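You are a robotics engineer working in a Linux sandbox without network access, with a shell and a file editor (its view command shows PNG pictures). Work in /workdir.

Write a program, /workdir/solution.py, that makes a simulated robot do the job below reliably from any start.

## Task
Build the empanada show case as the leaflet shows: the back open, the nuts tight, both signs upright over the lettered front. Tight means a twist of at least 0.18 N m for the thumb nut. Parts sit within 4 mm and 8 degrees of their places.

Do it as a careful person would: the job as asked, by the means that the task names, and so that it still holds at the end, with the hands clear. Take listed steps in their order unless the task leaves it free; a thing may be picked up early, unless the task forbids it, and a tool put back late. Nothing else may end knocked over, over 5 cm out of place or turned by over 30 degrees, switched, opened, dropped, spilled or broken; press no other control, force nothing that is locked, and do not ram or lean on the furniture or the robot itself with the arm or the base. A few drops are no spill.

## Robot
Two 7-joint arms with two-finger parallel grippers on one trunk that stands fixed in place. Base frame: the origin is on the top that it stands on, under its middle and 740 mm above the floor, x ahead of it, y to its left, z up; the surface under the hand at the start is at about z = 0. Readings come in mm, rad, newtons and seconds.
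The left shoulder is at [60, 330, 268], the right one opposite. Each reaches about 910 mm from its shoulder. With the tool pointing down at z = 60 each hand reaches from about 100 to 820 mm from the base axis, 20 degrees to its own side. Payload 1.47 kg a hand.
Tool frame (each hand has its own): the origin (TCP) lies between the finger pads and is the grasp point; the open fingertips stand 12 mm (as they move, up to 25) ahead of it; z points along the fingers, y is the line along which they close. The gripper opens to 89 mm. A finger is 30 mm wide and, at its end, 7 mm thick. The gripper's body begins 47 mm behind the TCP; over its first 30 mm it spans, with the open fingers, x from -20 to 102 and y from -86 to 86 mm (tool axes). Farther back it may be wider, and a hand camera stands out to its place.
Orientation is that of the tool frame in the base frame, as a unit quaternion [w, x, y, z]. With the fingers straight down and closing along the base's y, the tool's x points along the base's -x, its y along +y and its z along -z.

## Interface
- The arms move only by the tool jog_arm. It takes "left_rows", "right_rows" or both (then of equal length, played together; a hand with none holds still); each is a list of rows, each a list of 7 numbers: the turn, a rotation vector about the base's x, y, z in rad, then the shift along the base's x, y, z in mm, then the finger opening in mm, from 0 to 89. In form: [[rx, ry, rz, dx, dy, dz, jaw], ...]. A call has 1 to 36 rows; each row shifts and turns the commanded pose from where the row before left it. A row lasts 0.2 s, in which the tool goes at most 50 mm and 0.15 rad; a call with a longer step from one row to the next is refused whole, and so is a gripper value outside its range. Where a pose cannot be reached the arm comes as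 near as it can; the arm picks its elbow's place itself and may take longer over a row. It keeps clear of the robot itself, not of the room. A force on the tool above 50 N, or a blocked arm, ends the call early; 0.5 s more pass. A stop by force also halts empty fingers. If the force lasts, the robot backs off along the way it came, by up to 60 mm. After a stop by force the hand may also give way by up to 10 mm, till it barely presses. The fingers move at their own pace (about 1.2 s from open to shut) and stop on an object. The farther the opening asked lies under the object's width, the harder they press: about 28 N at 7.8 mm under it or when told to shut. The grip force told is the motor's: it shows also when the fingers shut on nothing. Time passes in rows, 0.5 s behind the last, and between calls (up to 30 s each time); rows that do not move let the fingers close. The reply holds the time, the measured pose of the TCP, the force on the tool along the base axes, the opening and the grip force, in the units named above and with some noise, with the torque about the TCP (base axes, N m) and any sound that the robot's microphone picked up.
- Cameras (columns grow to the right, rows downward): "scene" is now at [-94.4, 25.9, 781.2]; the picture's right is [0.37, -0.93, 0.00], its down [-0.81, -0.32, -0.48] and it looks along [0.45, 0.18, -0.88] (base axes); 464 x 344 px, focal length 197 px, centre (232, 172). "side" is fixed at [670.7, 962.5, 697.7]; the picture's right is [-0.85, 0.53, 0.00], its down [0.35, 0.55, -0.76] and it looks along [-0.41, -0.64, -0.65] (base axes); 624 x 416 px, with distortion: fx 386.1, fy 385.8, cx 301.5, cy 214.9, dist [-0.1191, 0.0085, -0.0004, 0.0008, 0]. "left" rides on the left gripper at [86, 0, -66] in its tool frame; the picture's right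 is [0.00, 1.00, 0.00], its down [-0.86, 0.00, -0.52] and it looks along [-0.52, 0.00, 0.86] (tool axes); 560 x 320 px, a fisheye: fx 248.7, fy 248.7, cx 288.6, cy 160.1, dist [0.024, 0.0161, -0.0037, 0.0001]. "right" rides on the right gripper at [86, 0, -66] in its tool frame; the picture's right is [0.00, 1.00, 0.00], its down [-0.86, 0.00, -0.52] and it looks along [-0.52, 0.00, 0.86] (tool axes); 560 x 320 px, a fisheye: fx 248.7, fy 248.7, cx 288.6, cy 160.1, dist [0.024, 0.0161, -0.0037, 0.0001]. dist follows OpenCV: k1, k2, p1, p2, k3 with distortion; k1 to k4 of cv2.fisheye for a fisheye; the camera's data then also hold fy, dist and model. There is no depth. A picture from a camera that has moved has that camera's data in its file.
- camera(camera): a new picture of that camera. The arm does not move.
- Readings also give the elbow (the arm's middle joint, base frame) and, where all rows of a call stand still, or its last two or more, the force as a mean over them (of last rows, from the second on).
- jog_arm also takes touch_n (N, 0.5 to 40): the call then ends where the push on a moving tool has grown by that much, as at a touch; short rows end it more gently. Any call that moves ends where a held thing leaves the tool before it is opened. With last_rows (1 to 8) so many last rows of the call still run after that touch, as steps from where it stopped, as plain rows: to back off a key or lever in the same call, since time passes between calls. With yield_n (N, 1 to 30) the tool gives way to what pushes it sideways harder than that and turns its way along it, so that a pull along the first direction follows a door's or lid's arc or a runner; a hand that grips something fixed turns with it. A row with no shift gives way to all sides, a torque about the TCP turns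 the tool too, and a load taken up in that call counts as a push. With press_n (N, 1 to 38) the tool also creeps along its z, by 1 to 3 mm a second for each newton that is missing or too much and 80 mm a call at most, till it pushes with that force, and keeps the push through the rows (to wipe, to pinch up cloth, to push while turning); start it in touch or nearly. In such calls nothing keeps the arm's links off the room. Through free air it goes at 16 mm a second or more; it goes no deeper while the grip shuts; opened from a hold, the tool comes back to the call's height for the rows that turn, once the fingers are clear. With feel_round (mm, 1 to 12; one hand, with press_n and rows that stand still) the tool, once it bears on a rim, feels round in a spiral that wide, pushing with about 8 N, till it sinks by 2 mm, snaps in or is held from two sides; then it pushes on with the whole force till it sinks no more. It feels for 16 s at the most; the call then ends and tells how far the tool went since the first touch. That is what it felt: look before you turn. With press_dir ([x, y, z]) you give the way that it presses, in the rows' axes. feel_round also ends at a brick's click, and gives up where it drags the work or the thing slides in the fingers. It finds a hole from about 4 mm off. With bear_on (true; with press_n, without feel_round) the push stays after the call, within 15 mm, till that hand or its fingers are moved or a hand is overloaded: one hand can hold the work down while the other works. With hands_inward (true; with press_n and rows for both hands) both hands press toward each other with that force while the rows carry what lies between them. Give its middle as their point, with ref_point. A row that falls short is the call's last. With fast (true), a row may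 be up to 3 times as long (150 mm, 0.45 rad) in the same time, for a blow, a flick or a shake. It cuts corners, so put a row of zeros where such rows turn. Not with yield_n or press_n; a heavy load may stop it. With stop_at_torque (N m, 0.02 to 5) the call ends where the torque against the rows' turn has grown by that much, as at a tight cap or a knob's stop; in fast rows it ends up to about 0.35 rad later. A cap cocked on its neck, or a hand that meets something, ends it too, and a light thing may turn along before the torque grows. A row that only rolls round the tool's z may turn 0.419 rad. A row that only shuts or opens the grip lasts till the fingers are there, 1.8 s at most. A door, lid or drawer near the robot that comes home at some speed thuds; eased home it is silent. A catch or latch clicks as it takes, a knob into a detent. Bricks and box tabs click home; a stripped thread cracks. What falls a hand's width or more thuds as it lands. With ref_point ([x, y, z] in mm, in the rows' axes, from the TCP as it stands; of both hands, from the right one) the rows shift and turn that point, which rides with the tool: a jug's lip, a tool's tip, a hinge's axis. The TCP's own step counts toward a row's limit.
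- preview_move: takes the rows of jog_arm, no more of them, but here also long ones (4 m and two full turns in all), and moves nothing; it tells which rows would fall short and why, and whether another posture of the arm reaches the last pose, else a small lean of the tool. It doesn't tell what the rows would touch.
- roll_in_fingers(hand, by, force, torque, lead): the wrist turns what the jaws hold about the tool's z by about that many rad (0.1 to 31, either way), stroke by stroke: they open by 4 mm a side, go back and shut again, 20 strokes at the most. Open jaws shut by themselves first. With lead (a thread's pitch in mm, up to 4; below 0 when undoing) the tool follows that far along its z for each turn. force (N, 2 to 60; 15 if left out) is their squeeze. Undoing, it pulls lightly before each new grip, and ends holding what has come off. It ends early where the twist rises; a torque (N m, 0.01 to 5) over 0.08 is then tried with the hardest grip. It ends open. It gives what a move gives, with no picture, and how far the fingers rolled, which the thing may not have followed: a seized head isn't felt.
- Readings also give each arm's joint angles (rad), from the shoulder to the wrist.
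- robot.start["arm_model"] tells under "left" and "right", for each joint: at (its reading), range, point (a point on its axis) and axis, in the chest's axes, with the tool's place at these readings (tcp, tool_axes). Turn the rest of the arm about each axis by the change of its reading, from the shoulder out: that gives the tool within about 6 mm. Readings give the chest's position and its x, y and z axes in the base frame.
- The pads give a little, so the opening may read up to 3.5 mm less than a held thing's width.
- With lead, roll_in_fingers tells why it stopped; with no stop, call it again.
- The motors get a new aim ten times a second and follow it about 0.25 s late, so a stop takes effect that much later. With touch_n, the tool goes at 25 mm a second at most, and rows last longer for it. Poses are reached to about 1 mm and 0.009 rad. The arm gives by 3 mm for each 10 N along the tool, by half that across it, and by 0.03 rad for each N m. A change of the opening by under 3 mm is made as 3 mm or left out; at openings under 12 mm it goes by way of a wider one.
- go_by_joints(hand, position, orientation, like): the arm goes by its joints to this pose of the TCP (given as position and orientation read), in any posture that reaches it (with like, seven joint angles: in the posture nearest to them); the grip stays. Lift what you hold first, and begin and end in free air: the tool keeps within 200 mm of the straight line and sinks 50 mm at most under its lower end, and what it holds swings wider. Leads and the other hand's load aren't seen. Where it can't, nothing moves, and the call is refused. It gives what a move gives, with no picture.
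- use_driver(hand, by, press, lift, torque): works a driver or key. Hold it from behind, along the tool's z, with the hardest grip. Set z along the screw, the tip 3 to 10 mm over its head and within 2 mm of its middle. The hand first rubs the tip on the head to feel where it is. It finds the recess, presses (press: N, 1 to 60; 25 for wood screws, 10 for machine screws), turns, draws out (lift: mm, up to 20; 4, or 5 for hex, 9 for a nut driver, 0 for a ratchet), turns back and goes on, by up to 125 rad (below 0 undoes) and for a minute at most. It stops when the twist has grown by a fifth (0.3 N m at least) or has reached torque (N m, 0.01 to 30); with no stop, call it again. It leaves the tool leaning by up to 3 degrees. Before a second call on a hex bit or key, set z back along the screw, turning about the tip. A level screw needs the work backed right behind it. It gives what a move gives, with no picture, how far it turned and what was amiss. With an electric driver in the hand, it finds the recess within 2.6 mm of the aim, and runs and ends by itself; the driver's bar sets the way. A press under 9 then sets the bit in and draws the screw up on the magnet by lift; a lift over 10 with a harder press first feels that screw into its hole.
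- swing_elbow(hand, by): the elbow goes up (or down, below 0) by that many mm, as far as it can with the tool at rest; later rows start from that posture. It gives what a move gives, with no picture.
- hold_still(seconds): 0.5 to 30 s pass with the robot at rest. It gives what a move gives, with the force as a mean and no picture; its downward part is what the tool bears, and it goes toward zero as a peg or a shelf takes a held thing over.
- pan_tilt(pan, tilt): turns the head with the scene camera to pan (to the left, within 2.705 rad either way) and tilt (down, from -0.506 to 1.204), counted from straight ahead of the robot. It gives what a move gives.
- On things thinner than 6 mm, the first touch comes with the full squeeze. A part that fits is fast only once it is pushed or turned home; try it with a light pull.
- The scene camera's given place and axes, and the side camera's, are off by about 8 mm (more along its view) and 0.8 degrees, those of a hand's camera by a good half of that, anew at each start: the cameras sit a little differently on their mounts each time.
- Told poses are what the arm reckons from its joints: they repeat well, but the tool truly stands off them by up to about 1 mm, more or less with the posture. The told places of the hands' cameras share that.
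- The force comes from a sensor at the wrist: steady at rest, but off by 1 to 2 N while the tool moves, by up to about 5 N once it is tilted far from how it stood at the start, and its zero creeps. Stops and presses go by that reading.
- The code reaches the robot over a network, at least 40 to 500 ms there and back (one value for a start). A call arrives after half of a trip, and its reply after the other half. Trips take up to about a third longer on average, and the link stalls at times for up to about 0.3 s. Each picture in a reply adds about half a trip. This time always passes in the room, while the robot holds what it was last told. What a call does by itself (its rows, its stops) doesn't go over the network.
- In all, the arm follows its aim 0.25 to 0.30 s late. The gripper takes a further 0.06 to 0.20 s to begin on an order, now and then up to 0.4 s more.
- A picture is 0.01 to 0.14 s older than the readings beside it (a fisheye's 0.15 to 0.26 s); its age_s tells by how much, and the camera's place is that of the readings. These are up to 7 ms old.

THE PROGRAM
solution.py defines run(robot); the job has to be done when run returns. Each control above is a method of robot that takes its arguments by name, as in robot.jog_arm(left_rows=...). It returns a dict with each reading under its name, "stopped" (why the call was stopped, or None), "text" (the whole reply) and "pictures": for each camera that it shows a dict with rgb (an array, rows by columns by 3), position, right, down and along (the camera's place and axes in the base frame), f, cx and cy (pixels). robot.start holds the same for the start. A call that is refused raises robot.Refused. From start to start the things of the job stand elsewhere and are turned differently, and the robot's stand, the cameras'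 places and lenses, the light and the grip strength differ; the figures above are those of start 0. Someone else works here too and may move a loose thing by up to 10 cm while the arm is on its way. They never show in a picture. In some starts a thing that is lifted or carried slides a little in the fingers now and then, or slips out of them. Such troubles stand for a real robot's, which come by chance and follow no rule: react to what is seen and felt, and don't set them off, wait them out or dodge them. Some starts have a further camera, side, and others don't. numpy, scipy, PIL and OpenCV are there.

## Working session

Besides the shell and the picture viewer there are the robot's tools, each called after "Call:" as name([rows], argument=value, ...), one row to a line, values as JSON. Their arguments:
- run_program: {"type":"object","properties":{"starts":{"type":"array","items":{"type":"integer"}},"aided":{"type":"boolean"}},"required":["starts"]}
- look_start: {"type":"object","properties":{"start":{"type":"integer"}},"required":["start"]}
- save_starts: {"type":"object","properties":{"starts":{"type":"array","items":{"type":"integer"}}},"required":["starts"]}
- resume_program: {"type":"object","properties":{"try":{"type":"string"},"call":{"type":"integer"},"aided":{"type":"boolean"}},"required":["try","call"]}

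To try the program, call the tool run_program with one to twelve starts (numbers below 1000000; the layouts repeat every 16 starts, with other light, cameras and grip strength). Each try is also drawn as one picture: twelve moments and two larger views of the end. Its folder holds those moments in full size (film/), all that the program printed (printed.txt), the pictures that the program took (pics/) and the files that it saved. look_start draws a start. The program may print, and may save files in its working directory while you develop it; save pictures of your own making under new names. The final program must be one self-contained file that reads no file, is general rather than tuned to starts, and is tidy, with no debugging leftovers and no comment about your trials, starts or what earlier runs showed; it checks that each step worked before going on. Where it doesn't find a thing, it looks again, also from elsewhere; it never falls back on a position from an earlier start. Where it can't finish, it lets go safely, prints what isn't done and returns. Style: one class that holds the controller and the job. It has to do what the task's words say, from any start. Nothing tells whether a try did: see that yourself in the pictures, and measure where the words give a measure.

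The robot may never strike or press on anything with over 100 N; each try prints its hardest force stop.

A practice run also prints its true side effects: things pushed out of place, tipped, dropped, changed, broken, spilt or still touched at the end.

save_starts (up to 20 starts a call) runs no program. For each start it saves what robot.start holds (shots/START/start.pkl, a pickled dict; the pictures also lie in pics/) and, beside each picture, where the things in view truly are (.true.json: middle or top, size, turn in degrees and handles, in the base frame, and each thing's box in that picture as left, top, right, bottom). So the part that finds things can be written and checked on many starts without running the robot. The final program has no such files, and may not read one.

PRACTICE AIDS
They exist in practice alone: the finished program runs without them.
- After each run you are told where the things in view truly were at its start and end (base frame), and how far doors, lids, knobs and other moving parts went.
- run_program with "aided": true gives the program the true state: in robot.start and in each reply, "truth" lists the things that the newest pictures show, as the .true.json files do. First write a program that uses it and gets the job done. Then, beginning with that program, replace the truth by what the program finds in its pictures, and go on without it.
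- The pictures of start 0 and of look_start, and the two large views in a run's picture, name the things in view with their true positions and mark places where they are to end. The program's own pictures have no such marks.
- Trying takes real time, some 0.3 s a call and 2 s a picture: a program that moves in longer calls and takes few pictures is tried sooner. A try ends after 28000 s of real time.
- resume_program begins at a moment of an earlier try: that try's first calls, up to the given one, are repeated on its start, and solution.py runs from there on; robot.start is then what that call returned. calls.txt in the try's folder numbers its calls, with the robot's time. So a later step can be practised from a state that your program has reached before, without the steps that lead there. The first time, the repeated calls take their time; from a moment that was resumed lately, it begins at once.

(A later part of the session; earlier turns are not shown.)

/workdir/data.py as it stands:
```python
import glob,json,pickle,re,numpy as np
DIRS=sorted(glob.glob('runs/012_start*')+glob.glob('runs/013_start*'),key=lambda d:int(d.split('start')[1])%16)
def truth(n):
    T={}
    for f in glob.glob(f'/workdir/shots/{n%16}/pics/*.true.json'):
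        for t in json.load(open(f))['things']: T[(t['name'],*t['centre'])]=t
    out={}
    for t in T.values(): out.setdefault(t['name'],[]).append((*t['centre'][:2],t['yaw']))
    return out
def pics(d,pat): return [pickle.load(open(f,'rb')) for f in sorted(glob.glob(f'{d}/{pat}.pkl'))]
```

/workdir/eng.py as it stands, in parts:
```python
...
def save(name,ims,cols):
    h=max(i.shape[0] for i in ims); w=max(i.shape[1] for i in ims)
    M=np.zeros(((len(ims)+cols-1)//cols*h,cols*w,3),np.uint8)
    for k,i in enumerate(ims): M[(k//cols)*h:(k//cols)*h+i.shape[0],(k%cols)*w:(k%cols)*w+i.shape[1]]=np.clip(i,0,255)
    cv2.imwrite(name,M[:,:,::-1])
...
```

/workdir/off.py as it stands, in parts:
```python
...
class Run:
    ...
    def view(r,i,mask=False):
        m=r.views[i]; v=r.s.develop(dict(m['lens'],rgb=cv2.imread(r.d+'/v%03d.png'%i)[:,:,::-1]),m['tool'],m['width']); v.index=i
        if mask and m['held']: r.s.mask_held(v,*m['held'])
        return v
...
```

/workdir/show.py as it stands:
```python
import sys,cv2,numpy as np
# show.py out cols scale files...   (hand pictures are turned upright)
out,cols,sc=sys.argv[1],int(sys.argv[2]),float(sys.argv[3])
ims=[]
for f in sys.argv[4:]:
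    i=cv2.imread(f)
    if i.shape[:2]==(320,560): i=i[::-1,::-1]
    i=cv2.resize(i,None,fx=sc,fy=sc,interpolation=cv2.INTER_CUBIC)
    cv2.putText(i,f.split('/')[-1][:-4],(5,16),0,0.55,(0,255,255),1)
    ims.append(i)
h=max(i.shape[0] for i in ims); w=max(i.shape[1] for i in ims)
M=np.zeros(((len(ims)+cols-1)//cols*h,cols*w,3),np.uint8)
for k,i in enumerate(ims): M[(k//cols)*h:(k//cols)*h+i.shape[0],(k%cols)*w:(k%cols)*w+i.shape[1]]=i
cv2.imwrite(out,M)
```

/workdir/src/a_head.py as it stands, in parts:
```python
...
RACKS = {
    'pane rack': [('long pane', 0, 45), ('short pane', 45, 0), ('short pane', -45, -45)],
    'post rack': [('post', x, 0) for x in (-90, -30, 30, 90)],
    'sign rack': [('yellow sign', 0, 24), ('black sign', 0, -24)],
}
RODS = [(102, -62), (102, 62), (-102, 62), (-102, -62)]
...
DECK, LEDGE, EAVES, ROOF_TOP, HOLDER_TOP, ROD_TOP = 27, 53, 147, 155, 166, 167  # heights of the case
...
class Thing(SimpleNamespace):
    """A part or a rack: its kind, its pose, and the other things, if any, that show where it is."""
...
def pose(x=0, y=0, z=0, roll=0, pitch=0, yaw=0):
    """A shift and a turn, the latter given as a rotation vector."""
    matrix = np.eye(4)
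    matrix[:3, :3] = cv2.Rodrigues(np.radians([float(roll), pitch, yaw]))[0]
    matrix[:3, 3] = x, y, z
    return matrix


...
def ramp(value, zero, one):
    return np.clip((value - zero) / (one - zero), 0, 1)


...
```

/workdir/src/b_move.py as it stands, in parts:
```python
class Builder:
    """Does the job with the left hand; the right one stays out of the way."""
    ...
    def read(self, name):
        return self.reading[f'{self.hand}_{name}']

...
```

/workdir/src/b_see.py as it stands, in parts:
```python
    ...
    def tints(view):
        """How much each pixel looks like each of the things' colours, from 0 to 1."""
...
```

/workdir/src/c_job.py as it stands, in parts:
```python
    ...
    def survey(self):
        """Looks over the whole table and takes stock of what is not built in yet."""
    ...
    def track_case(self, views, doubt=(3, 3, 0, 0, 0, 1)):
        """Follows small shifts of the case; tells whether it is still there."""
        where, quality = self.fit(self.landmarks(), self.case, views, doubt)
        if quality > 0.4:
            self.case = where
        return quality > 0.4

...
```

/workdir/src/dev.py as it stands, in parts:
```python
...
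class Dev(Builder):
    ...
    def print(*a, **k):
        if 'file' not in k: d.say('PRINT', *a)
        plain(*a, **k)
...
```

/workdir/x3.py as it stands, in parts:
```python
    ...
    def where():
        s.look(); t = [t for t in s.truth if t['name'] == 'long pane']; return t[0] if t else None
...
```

View /workdir/v/a.png

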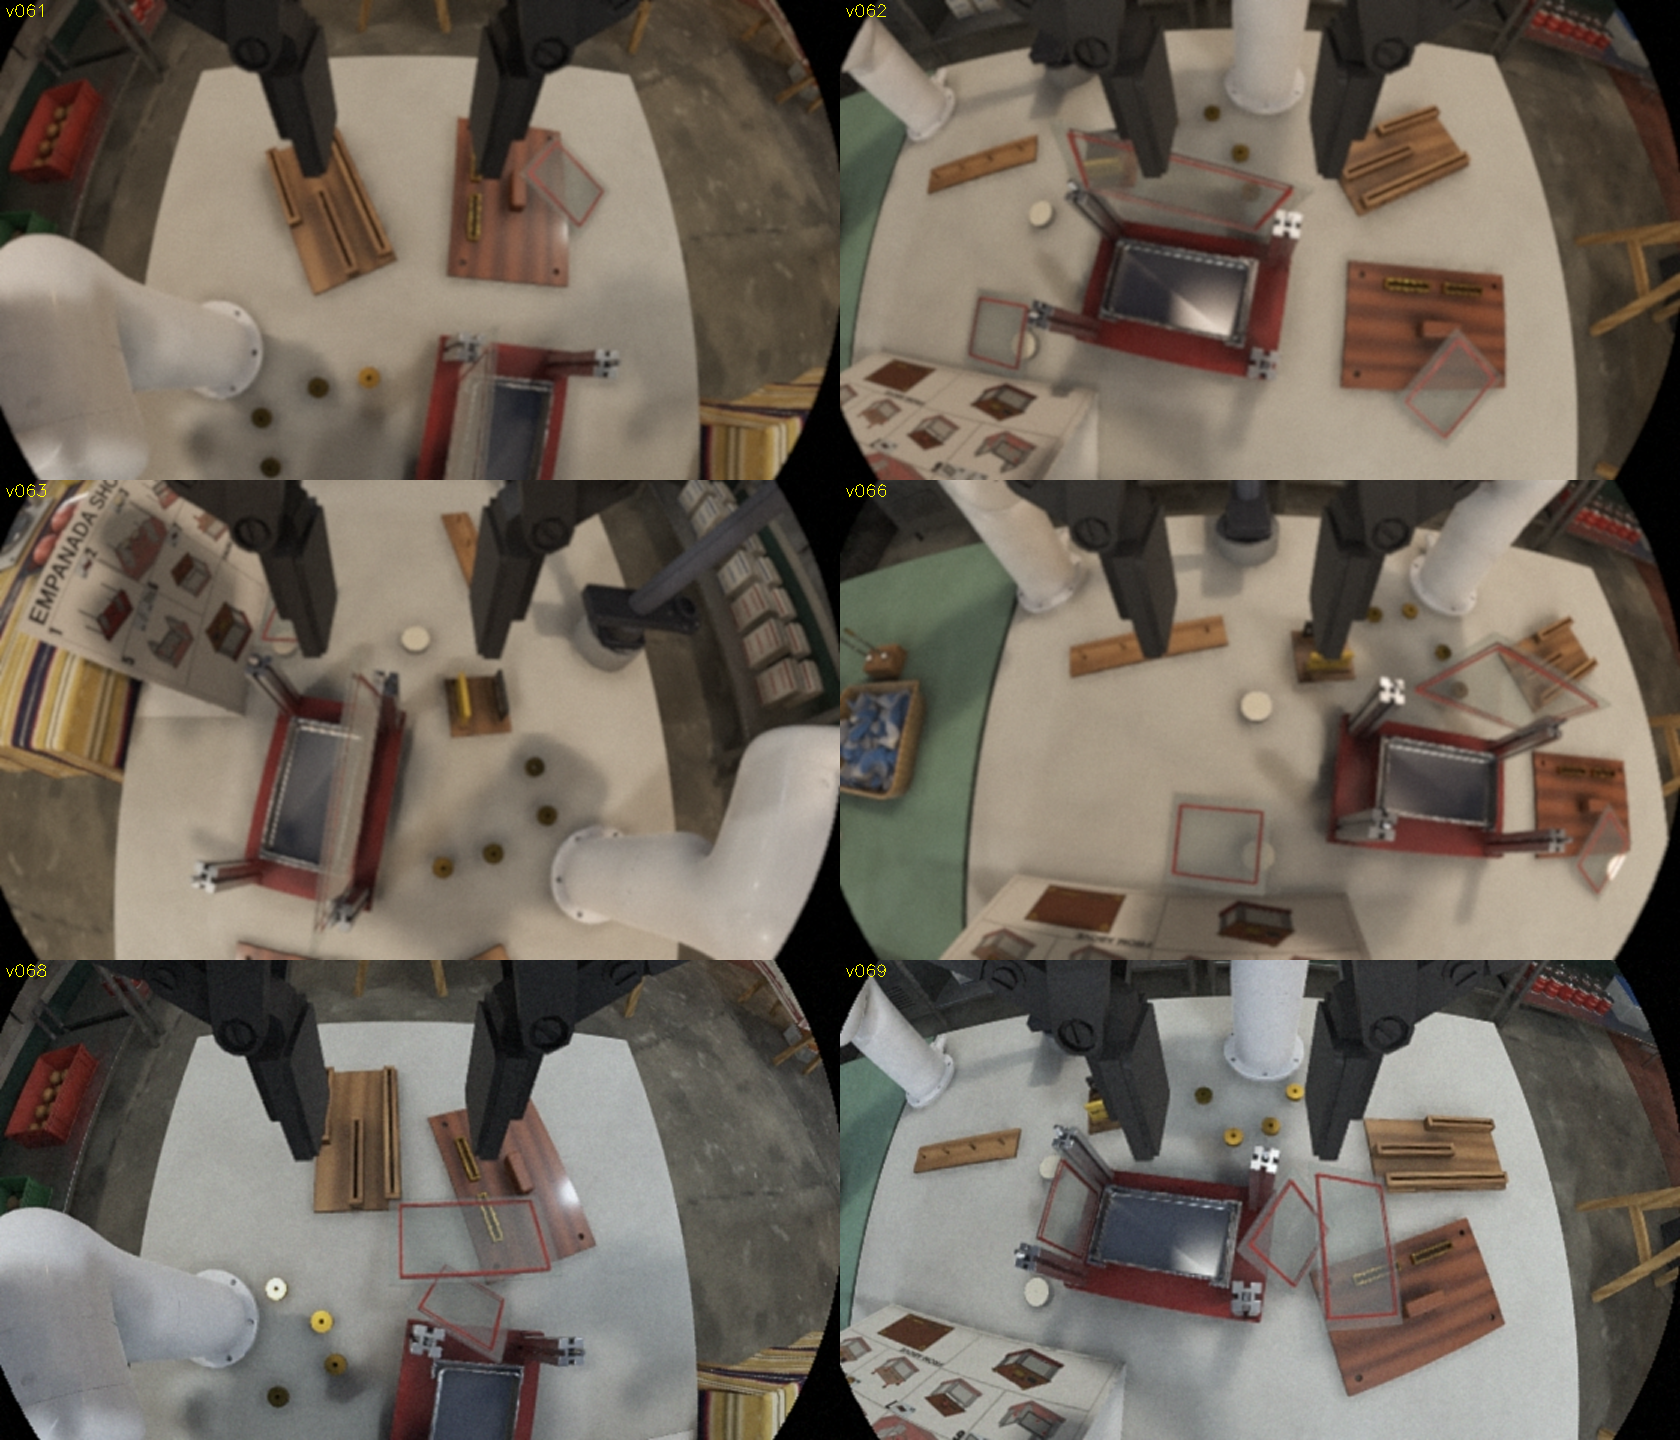

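```bash
cd /workdir && ls runs/022_start0/v*.png | tail -4; python3 show.py v/a.png 2 1.5 $(ls runs/022_start0/v*.png | tail -4); for r in 21 25 63 29; do echo == $r; grep -E "TRUE.*pane|PICS" runs/029_start$r/log.txt | grep -v "8.0, 126.0" | cut -c1-150; done; for r in 018_start49 018_start60 018_start61 016_start33 015_start2 028_start43; do echo == $r; grep -E "TILTED|left the fingers" runs/$r/printed.txt | sort | uniq | head -8; done
```

```text
runs/022_start0/v030.png
runs/022_start0/v031.png
runs/022_start0/v032.png
runs/022_start0/v033.png
== 21
 334.1 PICS pane 38
 358.8 TRUE short pane [253.0, 347.0, 15.0] [-134.8 -167.1   15. ] yaw -48.0 tilt 90 [13.0, 17.0]
 398.2 PICS panes 49
 425.9 TRUE long pane [206.0, 542.0, 28.0] [-327.  -224.7   28. ] yaw -70.0 tilt 90 [26.0, 30.0]
 425.9 TRUE short pane [414.0, 120.0, 86.0] [83.1  6.  86. ] yaw -177.0 tilt 10 [27.0, 144.0]
 425.9 TRUE short pane [253.0, 347.0, 15.0] [-134.8 -167.1   15. ] yaw -48.0 tilt 90 [13.0, 17.0]
== 25
 402.3 PICS pane 48
 431.5 TRUE short pane [524.0, 557.0, 21.0] [-348.1   67.9   21. ] yaw -132.0 tilt 101 [0.0, 41.0]
 484.3 PICS panes 60
 515.0 TRUE long pane [340.0, 244.0, 188.0] [ -8.6 -61.5 188. ] yaw -100.0 tilt 15 [107.0, 269.0]
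 515.0 TRUE short pane [457.0, -33.0, 13.0] [245.5  99.3  13. ] yaw -5.0 tilt 80 [0.0, 25.0]
 515.0 TRUE short pane [524.0, 557.0, 21.0] [-347.5   68.8   21. ] yaw -132.0 tilt 101 [0.0, 41.0]
== 63
 346.6 PICS pane 39
 372.7 TRUE short pane [410.0, 320.0, 86.0] [-101.3    0.2   86. ] yaw 174.0 tilt 0 [27.0, 145.0]
 419.1 PICS panes 50
 447.8 TRUE long pane [328.0, 367.0, 56.0] [-139.5  -86.2   56. ] yaw 169.0 tilt 21 [0.0, 111.0]
 447.8 TRUE short pane [351.0, 106.0, 82.0] [117.7 -36.3  82. ] yaw 93.0 tilt 90 [27.0, 136.0]
 447.8 TRUE short pane [410.0, 320.0, 86.0] [-101.3    0.2   86. ] yaw 174.0 tilt 0 [27.0, 145.0]
== 29
 413.9 PICS pane 55
 440.9 TRUE short pane [360.0, 361.0, 47.0] [-146.7  -28.3   47. ] yaw 135.0 tilt 40 [0.0, 93.0]
 490.2 PICS panes 67
 518.1 TRUE long pane [379.0, 432.0, 43.0] [-219.   -19.3   43. ] yaw -179.0 tilt 67 [17.0, 70.0]
 518.1 TRUE short pane [355.0, 110.0, 86.0] [103.3   0.3  86. ] yaw 172.0 tilt 0 [27.0, 145.0]
 518.1 TRUE short pane [368.0, 355.0, 47.0] [-141.2  -19.8   47. ] yaw 147.0 tilt 40 [0.0, 93.0]
== 018_start49
TILTED short pane [128.0, 569.0, 67.0] case [-385.1 -266.8   67. ] 4 [8.0, 126.0]
TILTED short pane [384.0, 351.0, 25.0] case [-158.5  -18.7   25. ] 67 [0.0, 51.0]
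TILTED short pane [384.0, 363.0, 22.0] case [-170.5  -18.    22. ] 83 [8.0, 35.0]
TILTED short pane [385.0, 359.0, 24.0] case [-166.3  -17.7   24. ] 78 [8.0, 39.0]
TILTED short pane [385.0, 362.0, 22.0] case [-169.5  -17.    22. ] 83 [8.0, 35.0]
TILTED short pane [392.0, 394.0, 2.0] case [-201.1  -11.1    2. ] 90 [0.0, 4.0]
TILTED short pane [553.0, 1414.0, -738.0] case [-1215.1   186.9  -738. ] 90 [-740.0, -736.0]
TILTED short pane [553.0, 1414.0, -738.0] case [-1216.2   178.2  -738. ] 90 [-740.0, -736.0]
== 018_start60
TILTED long pane [165.0, 510.0, 28.0] case [-279.9 -230.4   28. ] 90 [26.0, 30.0]
TILTED long pane [165.0, 510.0, 28.0] case [-281.  -230.7   28. ] 90 [26.0, 30.0]
TILTED long pane [165.0, 512.0, 28.0] case [-282.3 -231.6   28. ] 90 [26.0, 30.0]
TILTED long pane [165.0, 512.0, 28.0] case [-282.6 -231.1   28. ] 90 [26.0, 30.0]
long pane: the long pane left the fingers
nut: the nut left the fingers
== 018_start61
TILTED short pane [378.0, 340.0, 51.0] case [-127.7   -9.2   51. ] 32 [0.0, 102.0]
TILTED short pane [378.0, 340.0, 51.0] case [-127.9   -8.9   51. ] 32 [0.0, 102.0]
post: the post left the fingers
short pane: the short pane left the fingers
tray: the tray left the fingers
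== 016_start33
nut: the nut left the fingers
== 015_start2
post: the post left the fingers
== 028_start43
nut: the nut left the fingers
post: the post left the fingers
tray: the tray left the fingers
```

View /workdir/v/a.png

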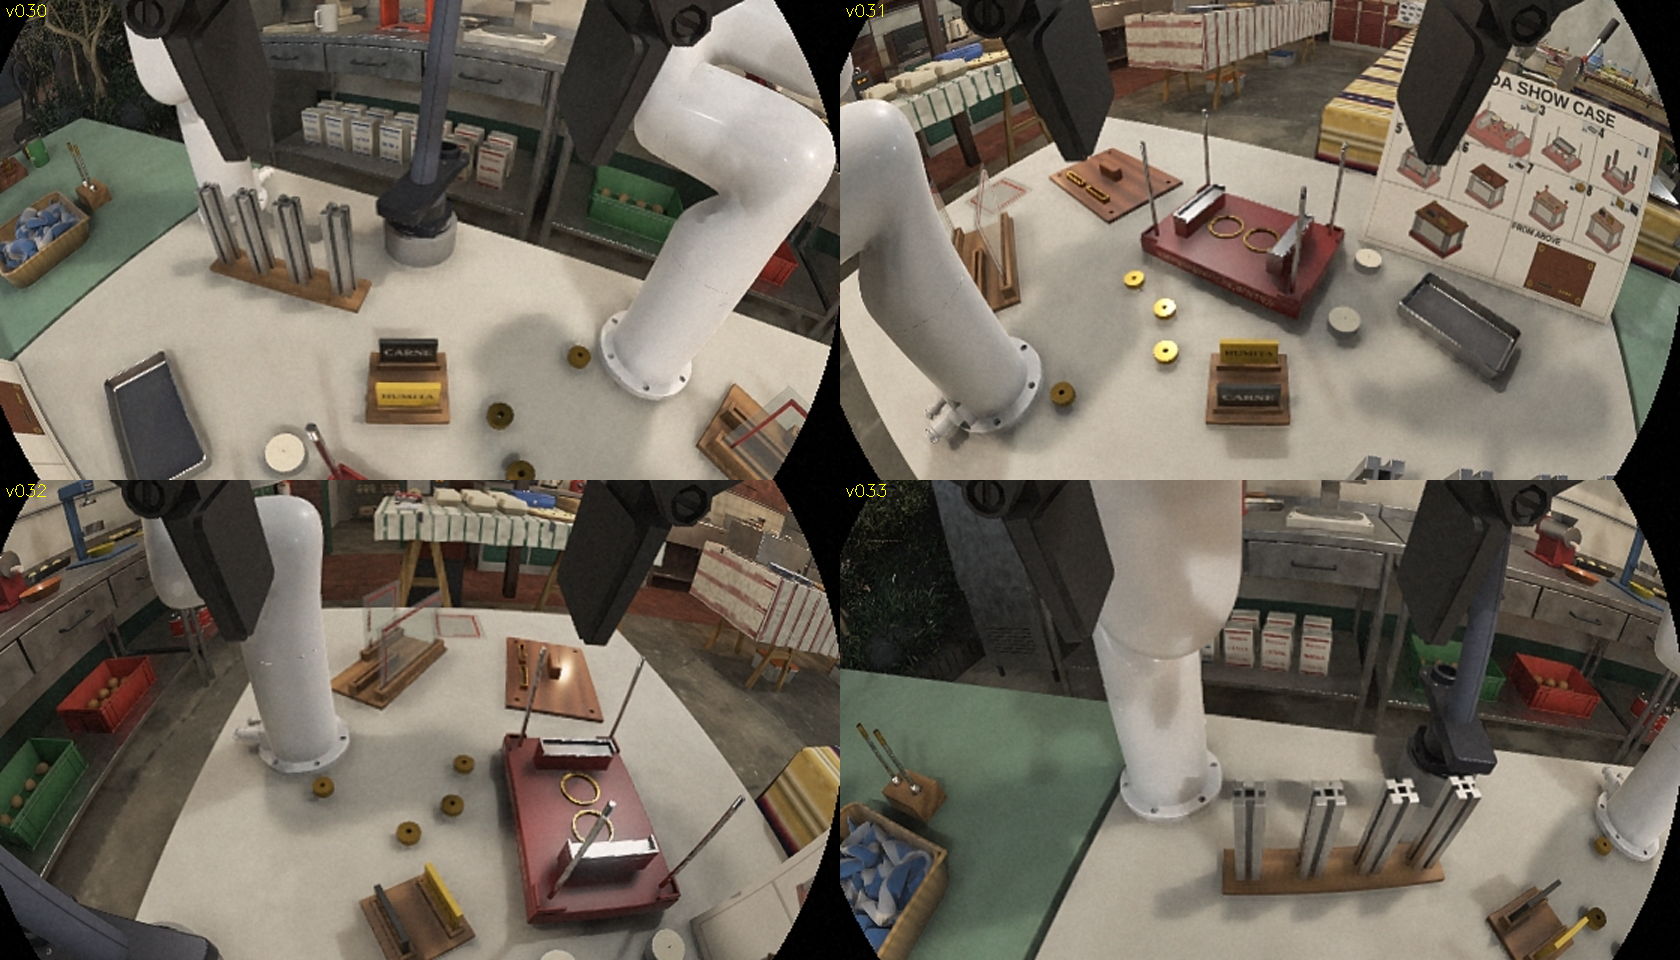

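```bash
cd /workdir && cat > t.py <<'E'
from off import *
def maps(v):
    r,g,b=np.log(cv2.GaussianBlur(v.rgb,(0,0),0.7)+10).transpose(2,0,1)
    t=Builder.tints(v)
    redness=r-g
    frame=ramp(cv2.morphologyEx(redness,cv2.MORPH_TOPHAT,np.ones((7,7))),0.06,0.2)*ramp(r-2*g+b,0.05,0.2)
    slope=cv2.Sobel(g,-1,1,0)+1j*cv2.Sobel(g,-1,0,1)
    d=slope**2/(abs(slope)**2+0.05)*(1-t['warm'])*v.free
    metal=np.hypot(cv2.GaussianBlur(d.real,(0,0),2),cv2.GaussianBlur(d.imag,(0,0),2))
    return frame,metal,t['yellow'],t['dark']
ims=[]
for d,i in (('029_start38',42),('029_start25',62),('029_start29',69),('029_start56',42)):
    r=Run(d); v=r.view(i); f,m,y,k=maps(v)
    ims+=[v.rgb[::-1,::-1],np.dstack([f,y,k*.6])[::-1,::-1]*255*v.free[::-1,::-1,None],np.dstack([m]*3)[::-1,::-1]*255]
save('v/a.png',ims,3)
E
python3 t.py
```

```text
(no output)
```

View /workdir/v/a.png

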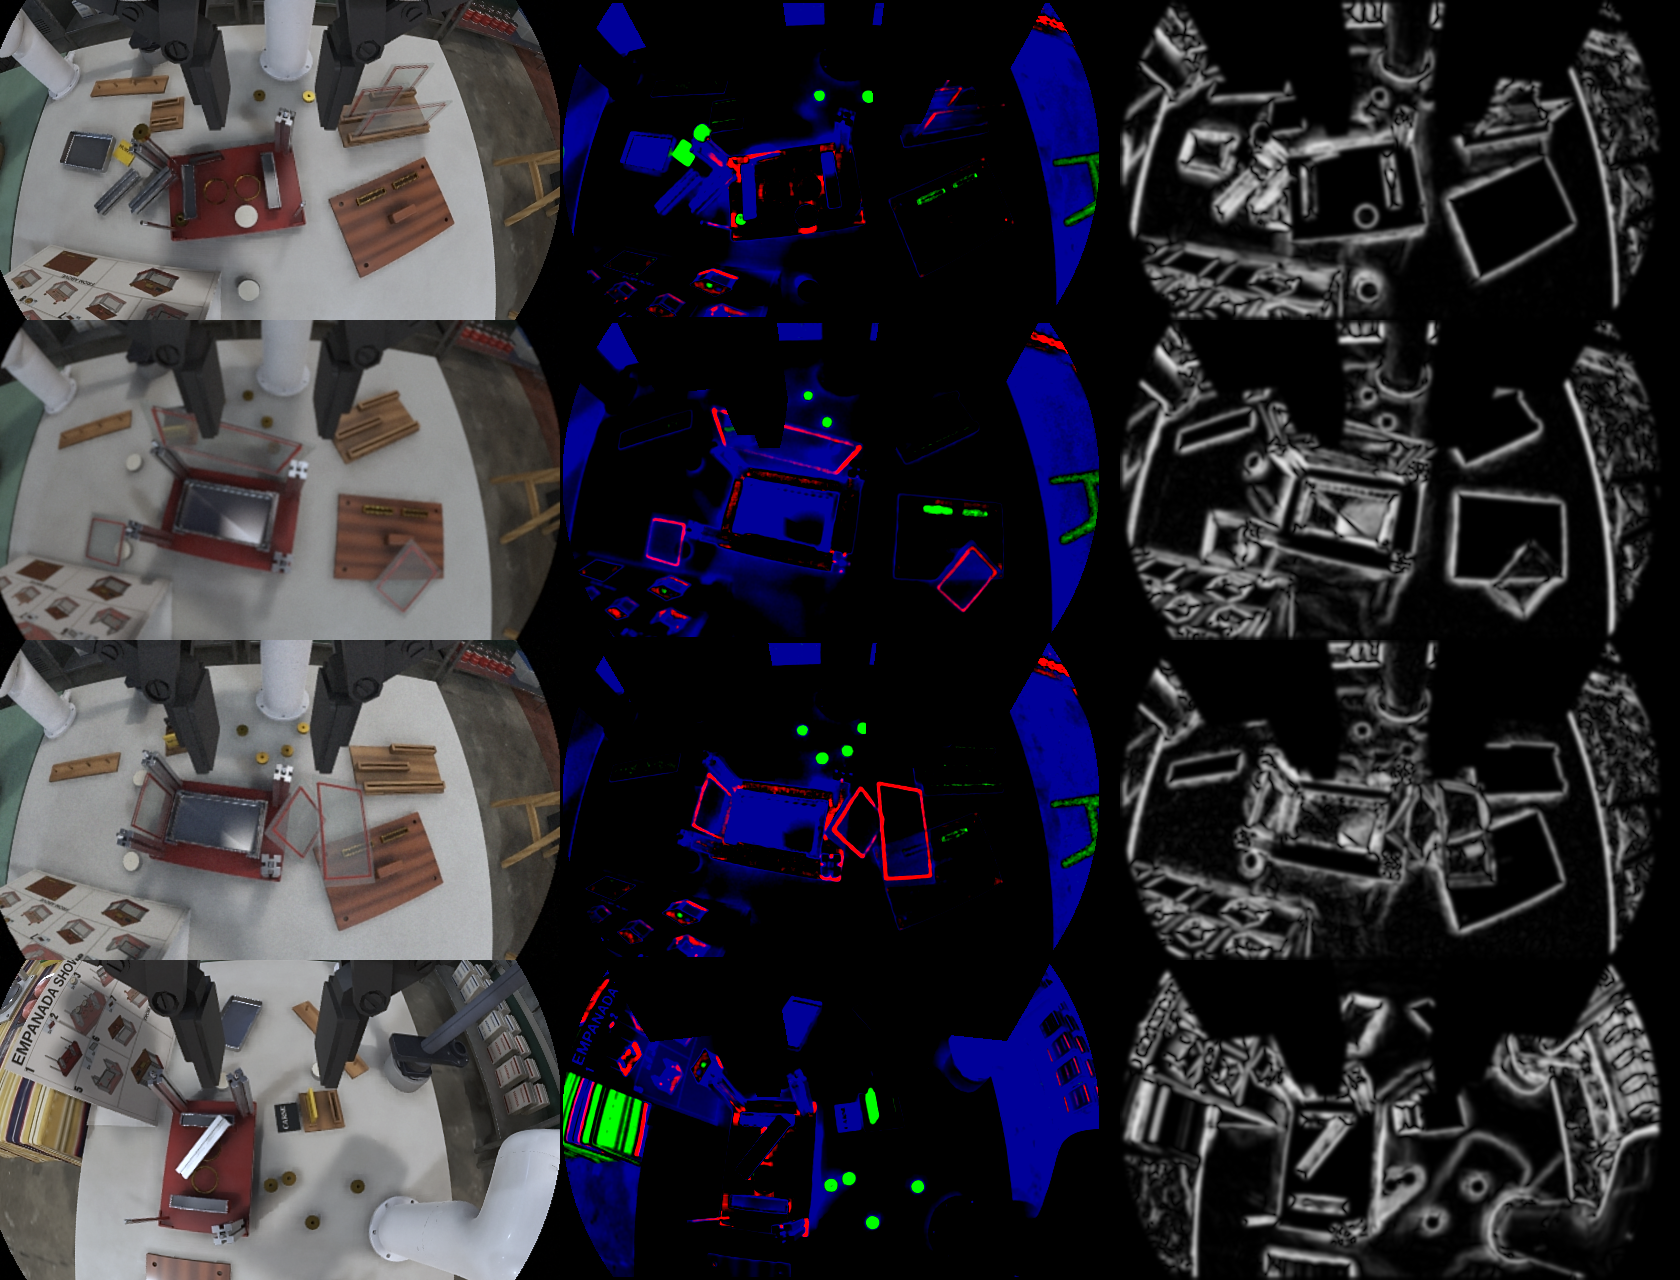

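```bash
cd /workdir && cat > ds.py <<'E'
from off import *
import re
KN={'show case roof':'roof','warming tray':'tray','tea light':'tea light','thumb nut':'nut','slotted post':'post','show case base':'base','black flavour sign':'black sign','yellow flavour sign':'yellow sign','long pane':'long pane','short pane':'short pane'}
def sets():
    for d in ('48','36','38','56','58','21','25','63','29'):
        for l in open('runs/029_start%s/log.txt'%d):
            if 'PICS' in l: yield '029_start'+d,l.split()[2],int(l.split()[3])
def load(d,tag,n):
    r=Run(d); s=r.s; views=[r.view(i) for i in range(n,n+7)]
    truth={(t['name'],tuple(t['centre'])):t for i in range(n,n+7) for t in r.views[i]['truth'] if t['name'] in KN}
    truth=[SimpleNamespace(kind=KN[t['name']],c=np.array(t['centre']),tilt=t['tilt'],yaw=t['yaw'],z=t['foot_top_z']) for t in truth.values()]
    s.case=[f for f in r.fits if f['kind']=='base' and max(f['views'])<n][-1]['where']
    if tag.startswith('pane'):
        s.built=[Thing('tray',pose(z=LEDGE))]+[Thing('post',pose(x,y,DECK)) for x,y in RODS]
    s.track_case(views)
    return r,s,views,truth
E
cat > t.py <<'E'
from ds import *
import pickle
out={}
for d,tag,n in sets():
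    r,s,views,truth=load(d,tag,n); t0=time.time()
    s.travel=lambda *a:None; it=iter(views); s.look=lambda:next(it)
    s.survey()
    print(d,tag,'%.0fs'%(time.time()-t0),' '.join('%s%s'%(t.kind[:7],'' if t.kind in RACKS else '(%.0f)'%min([norm(u.c[:2]-t.where[:2,3]) for u in truth if u.kind==t.kind]+[999])) for t in s.loose))
    out[d,tag]=[(t.kind,t.where) for t in s.loose]
pickle.dump(out,open('stock.pkl','wb'))
E
python3 t.py
```

```text
029_start48 small 29s roof(1) pane ra post ra sign ra tray(1) nut(113) nut(0) nut(93) long pa(1) short p(1) short p(1) post(1) post(1) post(1) post(1)
029_start48 posts 28s roof(1) pane ra post ra sign ra tray(2) tea lig(599) nut(113) nut(0) nut(93) long pa(1) short p(1) short p(1) post(1) post(1)
029_start36 small 24s roof(1) pane ra post ra sign ra tray(1) tea lig(0) tea lig(1) nut(153) nut(1) nut(162) long pa(2) short p(1) short p(2) post(0) post(1) post(1) post(1)
029_start36 posts 26s roof(1) pane ra post ra sign ra tray(37) tea lig(1) tea lig(0) nut(162) nut(1) long pa(2) short p(1) short p(2)
029_start38 small 27s roof(2) pane ra post ra sign ra tray(2) tea lig(2) nut(105) nut(2) long pa(2) short p(2) short p(2) post(2) post(2) post(2) post(2)
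029_start38 posts 24s roof(2) pane ra post ra sign ra tray(2) tea lig(2) nut(105) nut(2) long pa(2) short p(2) short p(2)Traceback (most recent call last):
  File "/workdir/t.py", line 5, in <module>
    r,s,views,truth=load(d,tag,n); t0=time.time()
                    ~~~~^^^^^^^^^
  File "/workdir/ds.py", line 12, in load
    s.case=[f for f in r.fits if f['kind']=='base' and max(f['views'])<n][-1]['where']
           ~~~~~~~~~~~~~~~~~~~~~~~~~~~~~~~~~~~~~~~~~~~~~~~~~~~~~~~~~~~~~~^^^^
IndexError: list index out of range
```

```bash
cd /workdir && python3 - <<'E'
s=open('ds.py').read()
s=s.replace("""    s.case=[f for f in r.fits if f['kind']=='base' and max(f['views'])<n][-1]['where']
""","""    b=[t for t in truth if t.kind=='base'][0]; s.case=pose(*b.c[:2],yaw=b.yaw); s.case=s.case@pose(yaw=180*(s.case[:2,1]@s.case[:2,3]<0))
""")
open('ds.py','w').write(s)
E
python3 t.py | tail -12
```

```text
029_start56 small 25s roof(1) pane ra post ra sign ra tray(1) tea lig(1) tea lig(1) nut(0) nut(104) nut(1) nut(33) long pa(1) short p(0) short p(0) post(1) post(1) post(1) post(1) yellow (1)
029_start56 posts 28s roof(1) pane ra post ra sign ra tray(1) tea lig(1) tea lig(1) nut(104) nut(1) nut(0) nut(33) long pa(1) short p(0) short p(0) yellow (1)
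029_start58 small 26s roof(2) pane ra post ra sign ra tray(1) tea lig(541) nut(1) nut(80) long pa(2) short p(2) short p(2) post(1) post(1) post(1) post(1)
029_start58 posts 31s roof(2) pane ra post ra sign ra tray(1) tea lig(541) nut(1) nut(80) long pa(2) short p(2) short p(2) post(1) post(0) post(2)
029_start21 pane 25s roof(0) pane ra post ra sign ra tea lig(0) tea lig(1) nut(174) nut(96) nut(0) nut(0) long pa(2) short p(1) yellow (1) black s(1)
029_start21 panes 24s roof(0) post ra sign ra tea lig(0) tea lig(1) nut(96) nut(173) nut(1) nut(1) yellow (2) black s(0)
029_start25 pane 23s roof(0) pane ra post ra sign ra tea lig(1) tea lig(1) nut(63) nut(1) nut(1) nut(63) long pa(3) yellow (1) black s(2)
029_start25 panes 21s roof(0) pane ra post ra sign ra tea lig(1) tea lig(1) nut(63) nut(1) nut(63) nut(1) yellow (2) black s(1)
029_start63 pane 19s roof(1) pane ra post ra sign ra tea lig(1) tea lig(2) nut(1) nut(87) nut(53) nut(1) long pa(1) short p(2) yellow (1) black s(1)
029_start63 panes 22s roof(1) pane ra post ra sign ra tea lig(1) tea lig(1) nut(87) nut(1) nut(1) nut(53) yellow (0) black s(0)
029_start29 pane 25s roof(0) pane ra post ra sign ra tea lig(1) tea lig(1) nut(0) nut(108) nut(53) nut(0) long pa(1) short p(0) yellow (1) black s(1)
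029_start29 panes 24s roof(1) pane ra post ra sign ra tea lig(1) tea lig(1) nut(108) nut(53) nut(0) nut(0) long pa(181) yellow (1) black s(1)
```

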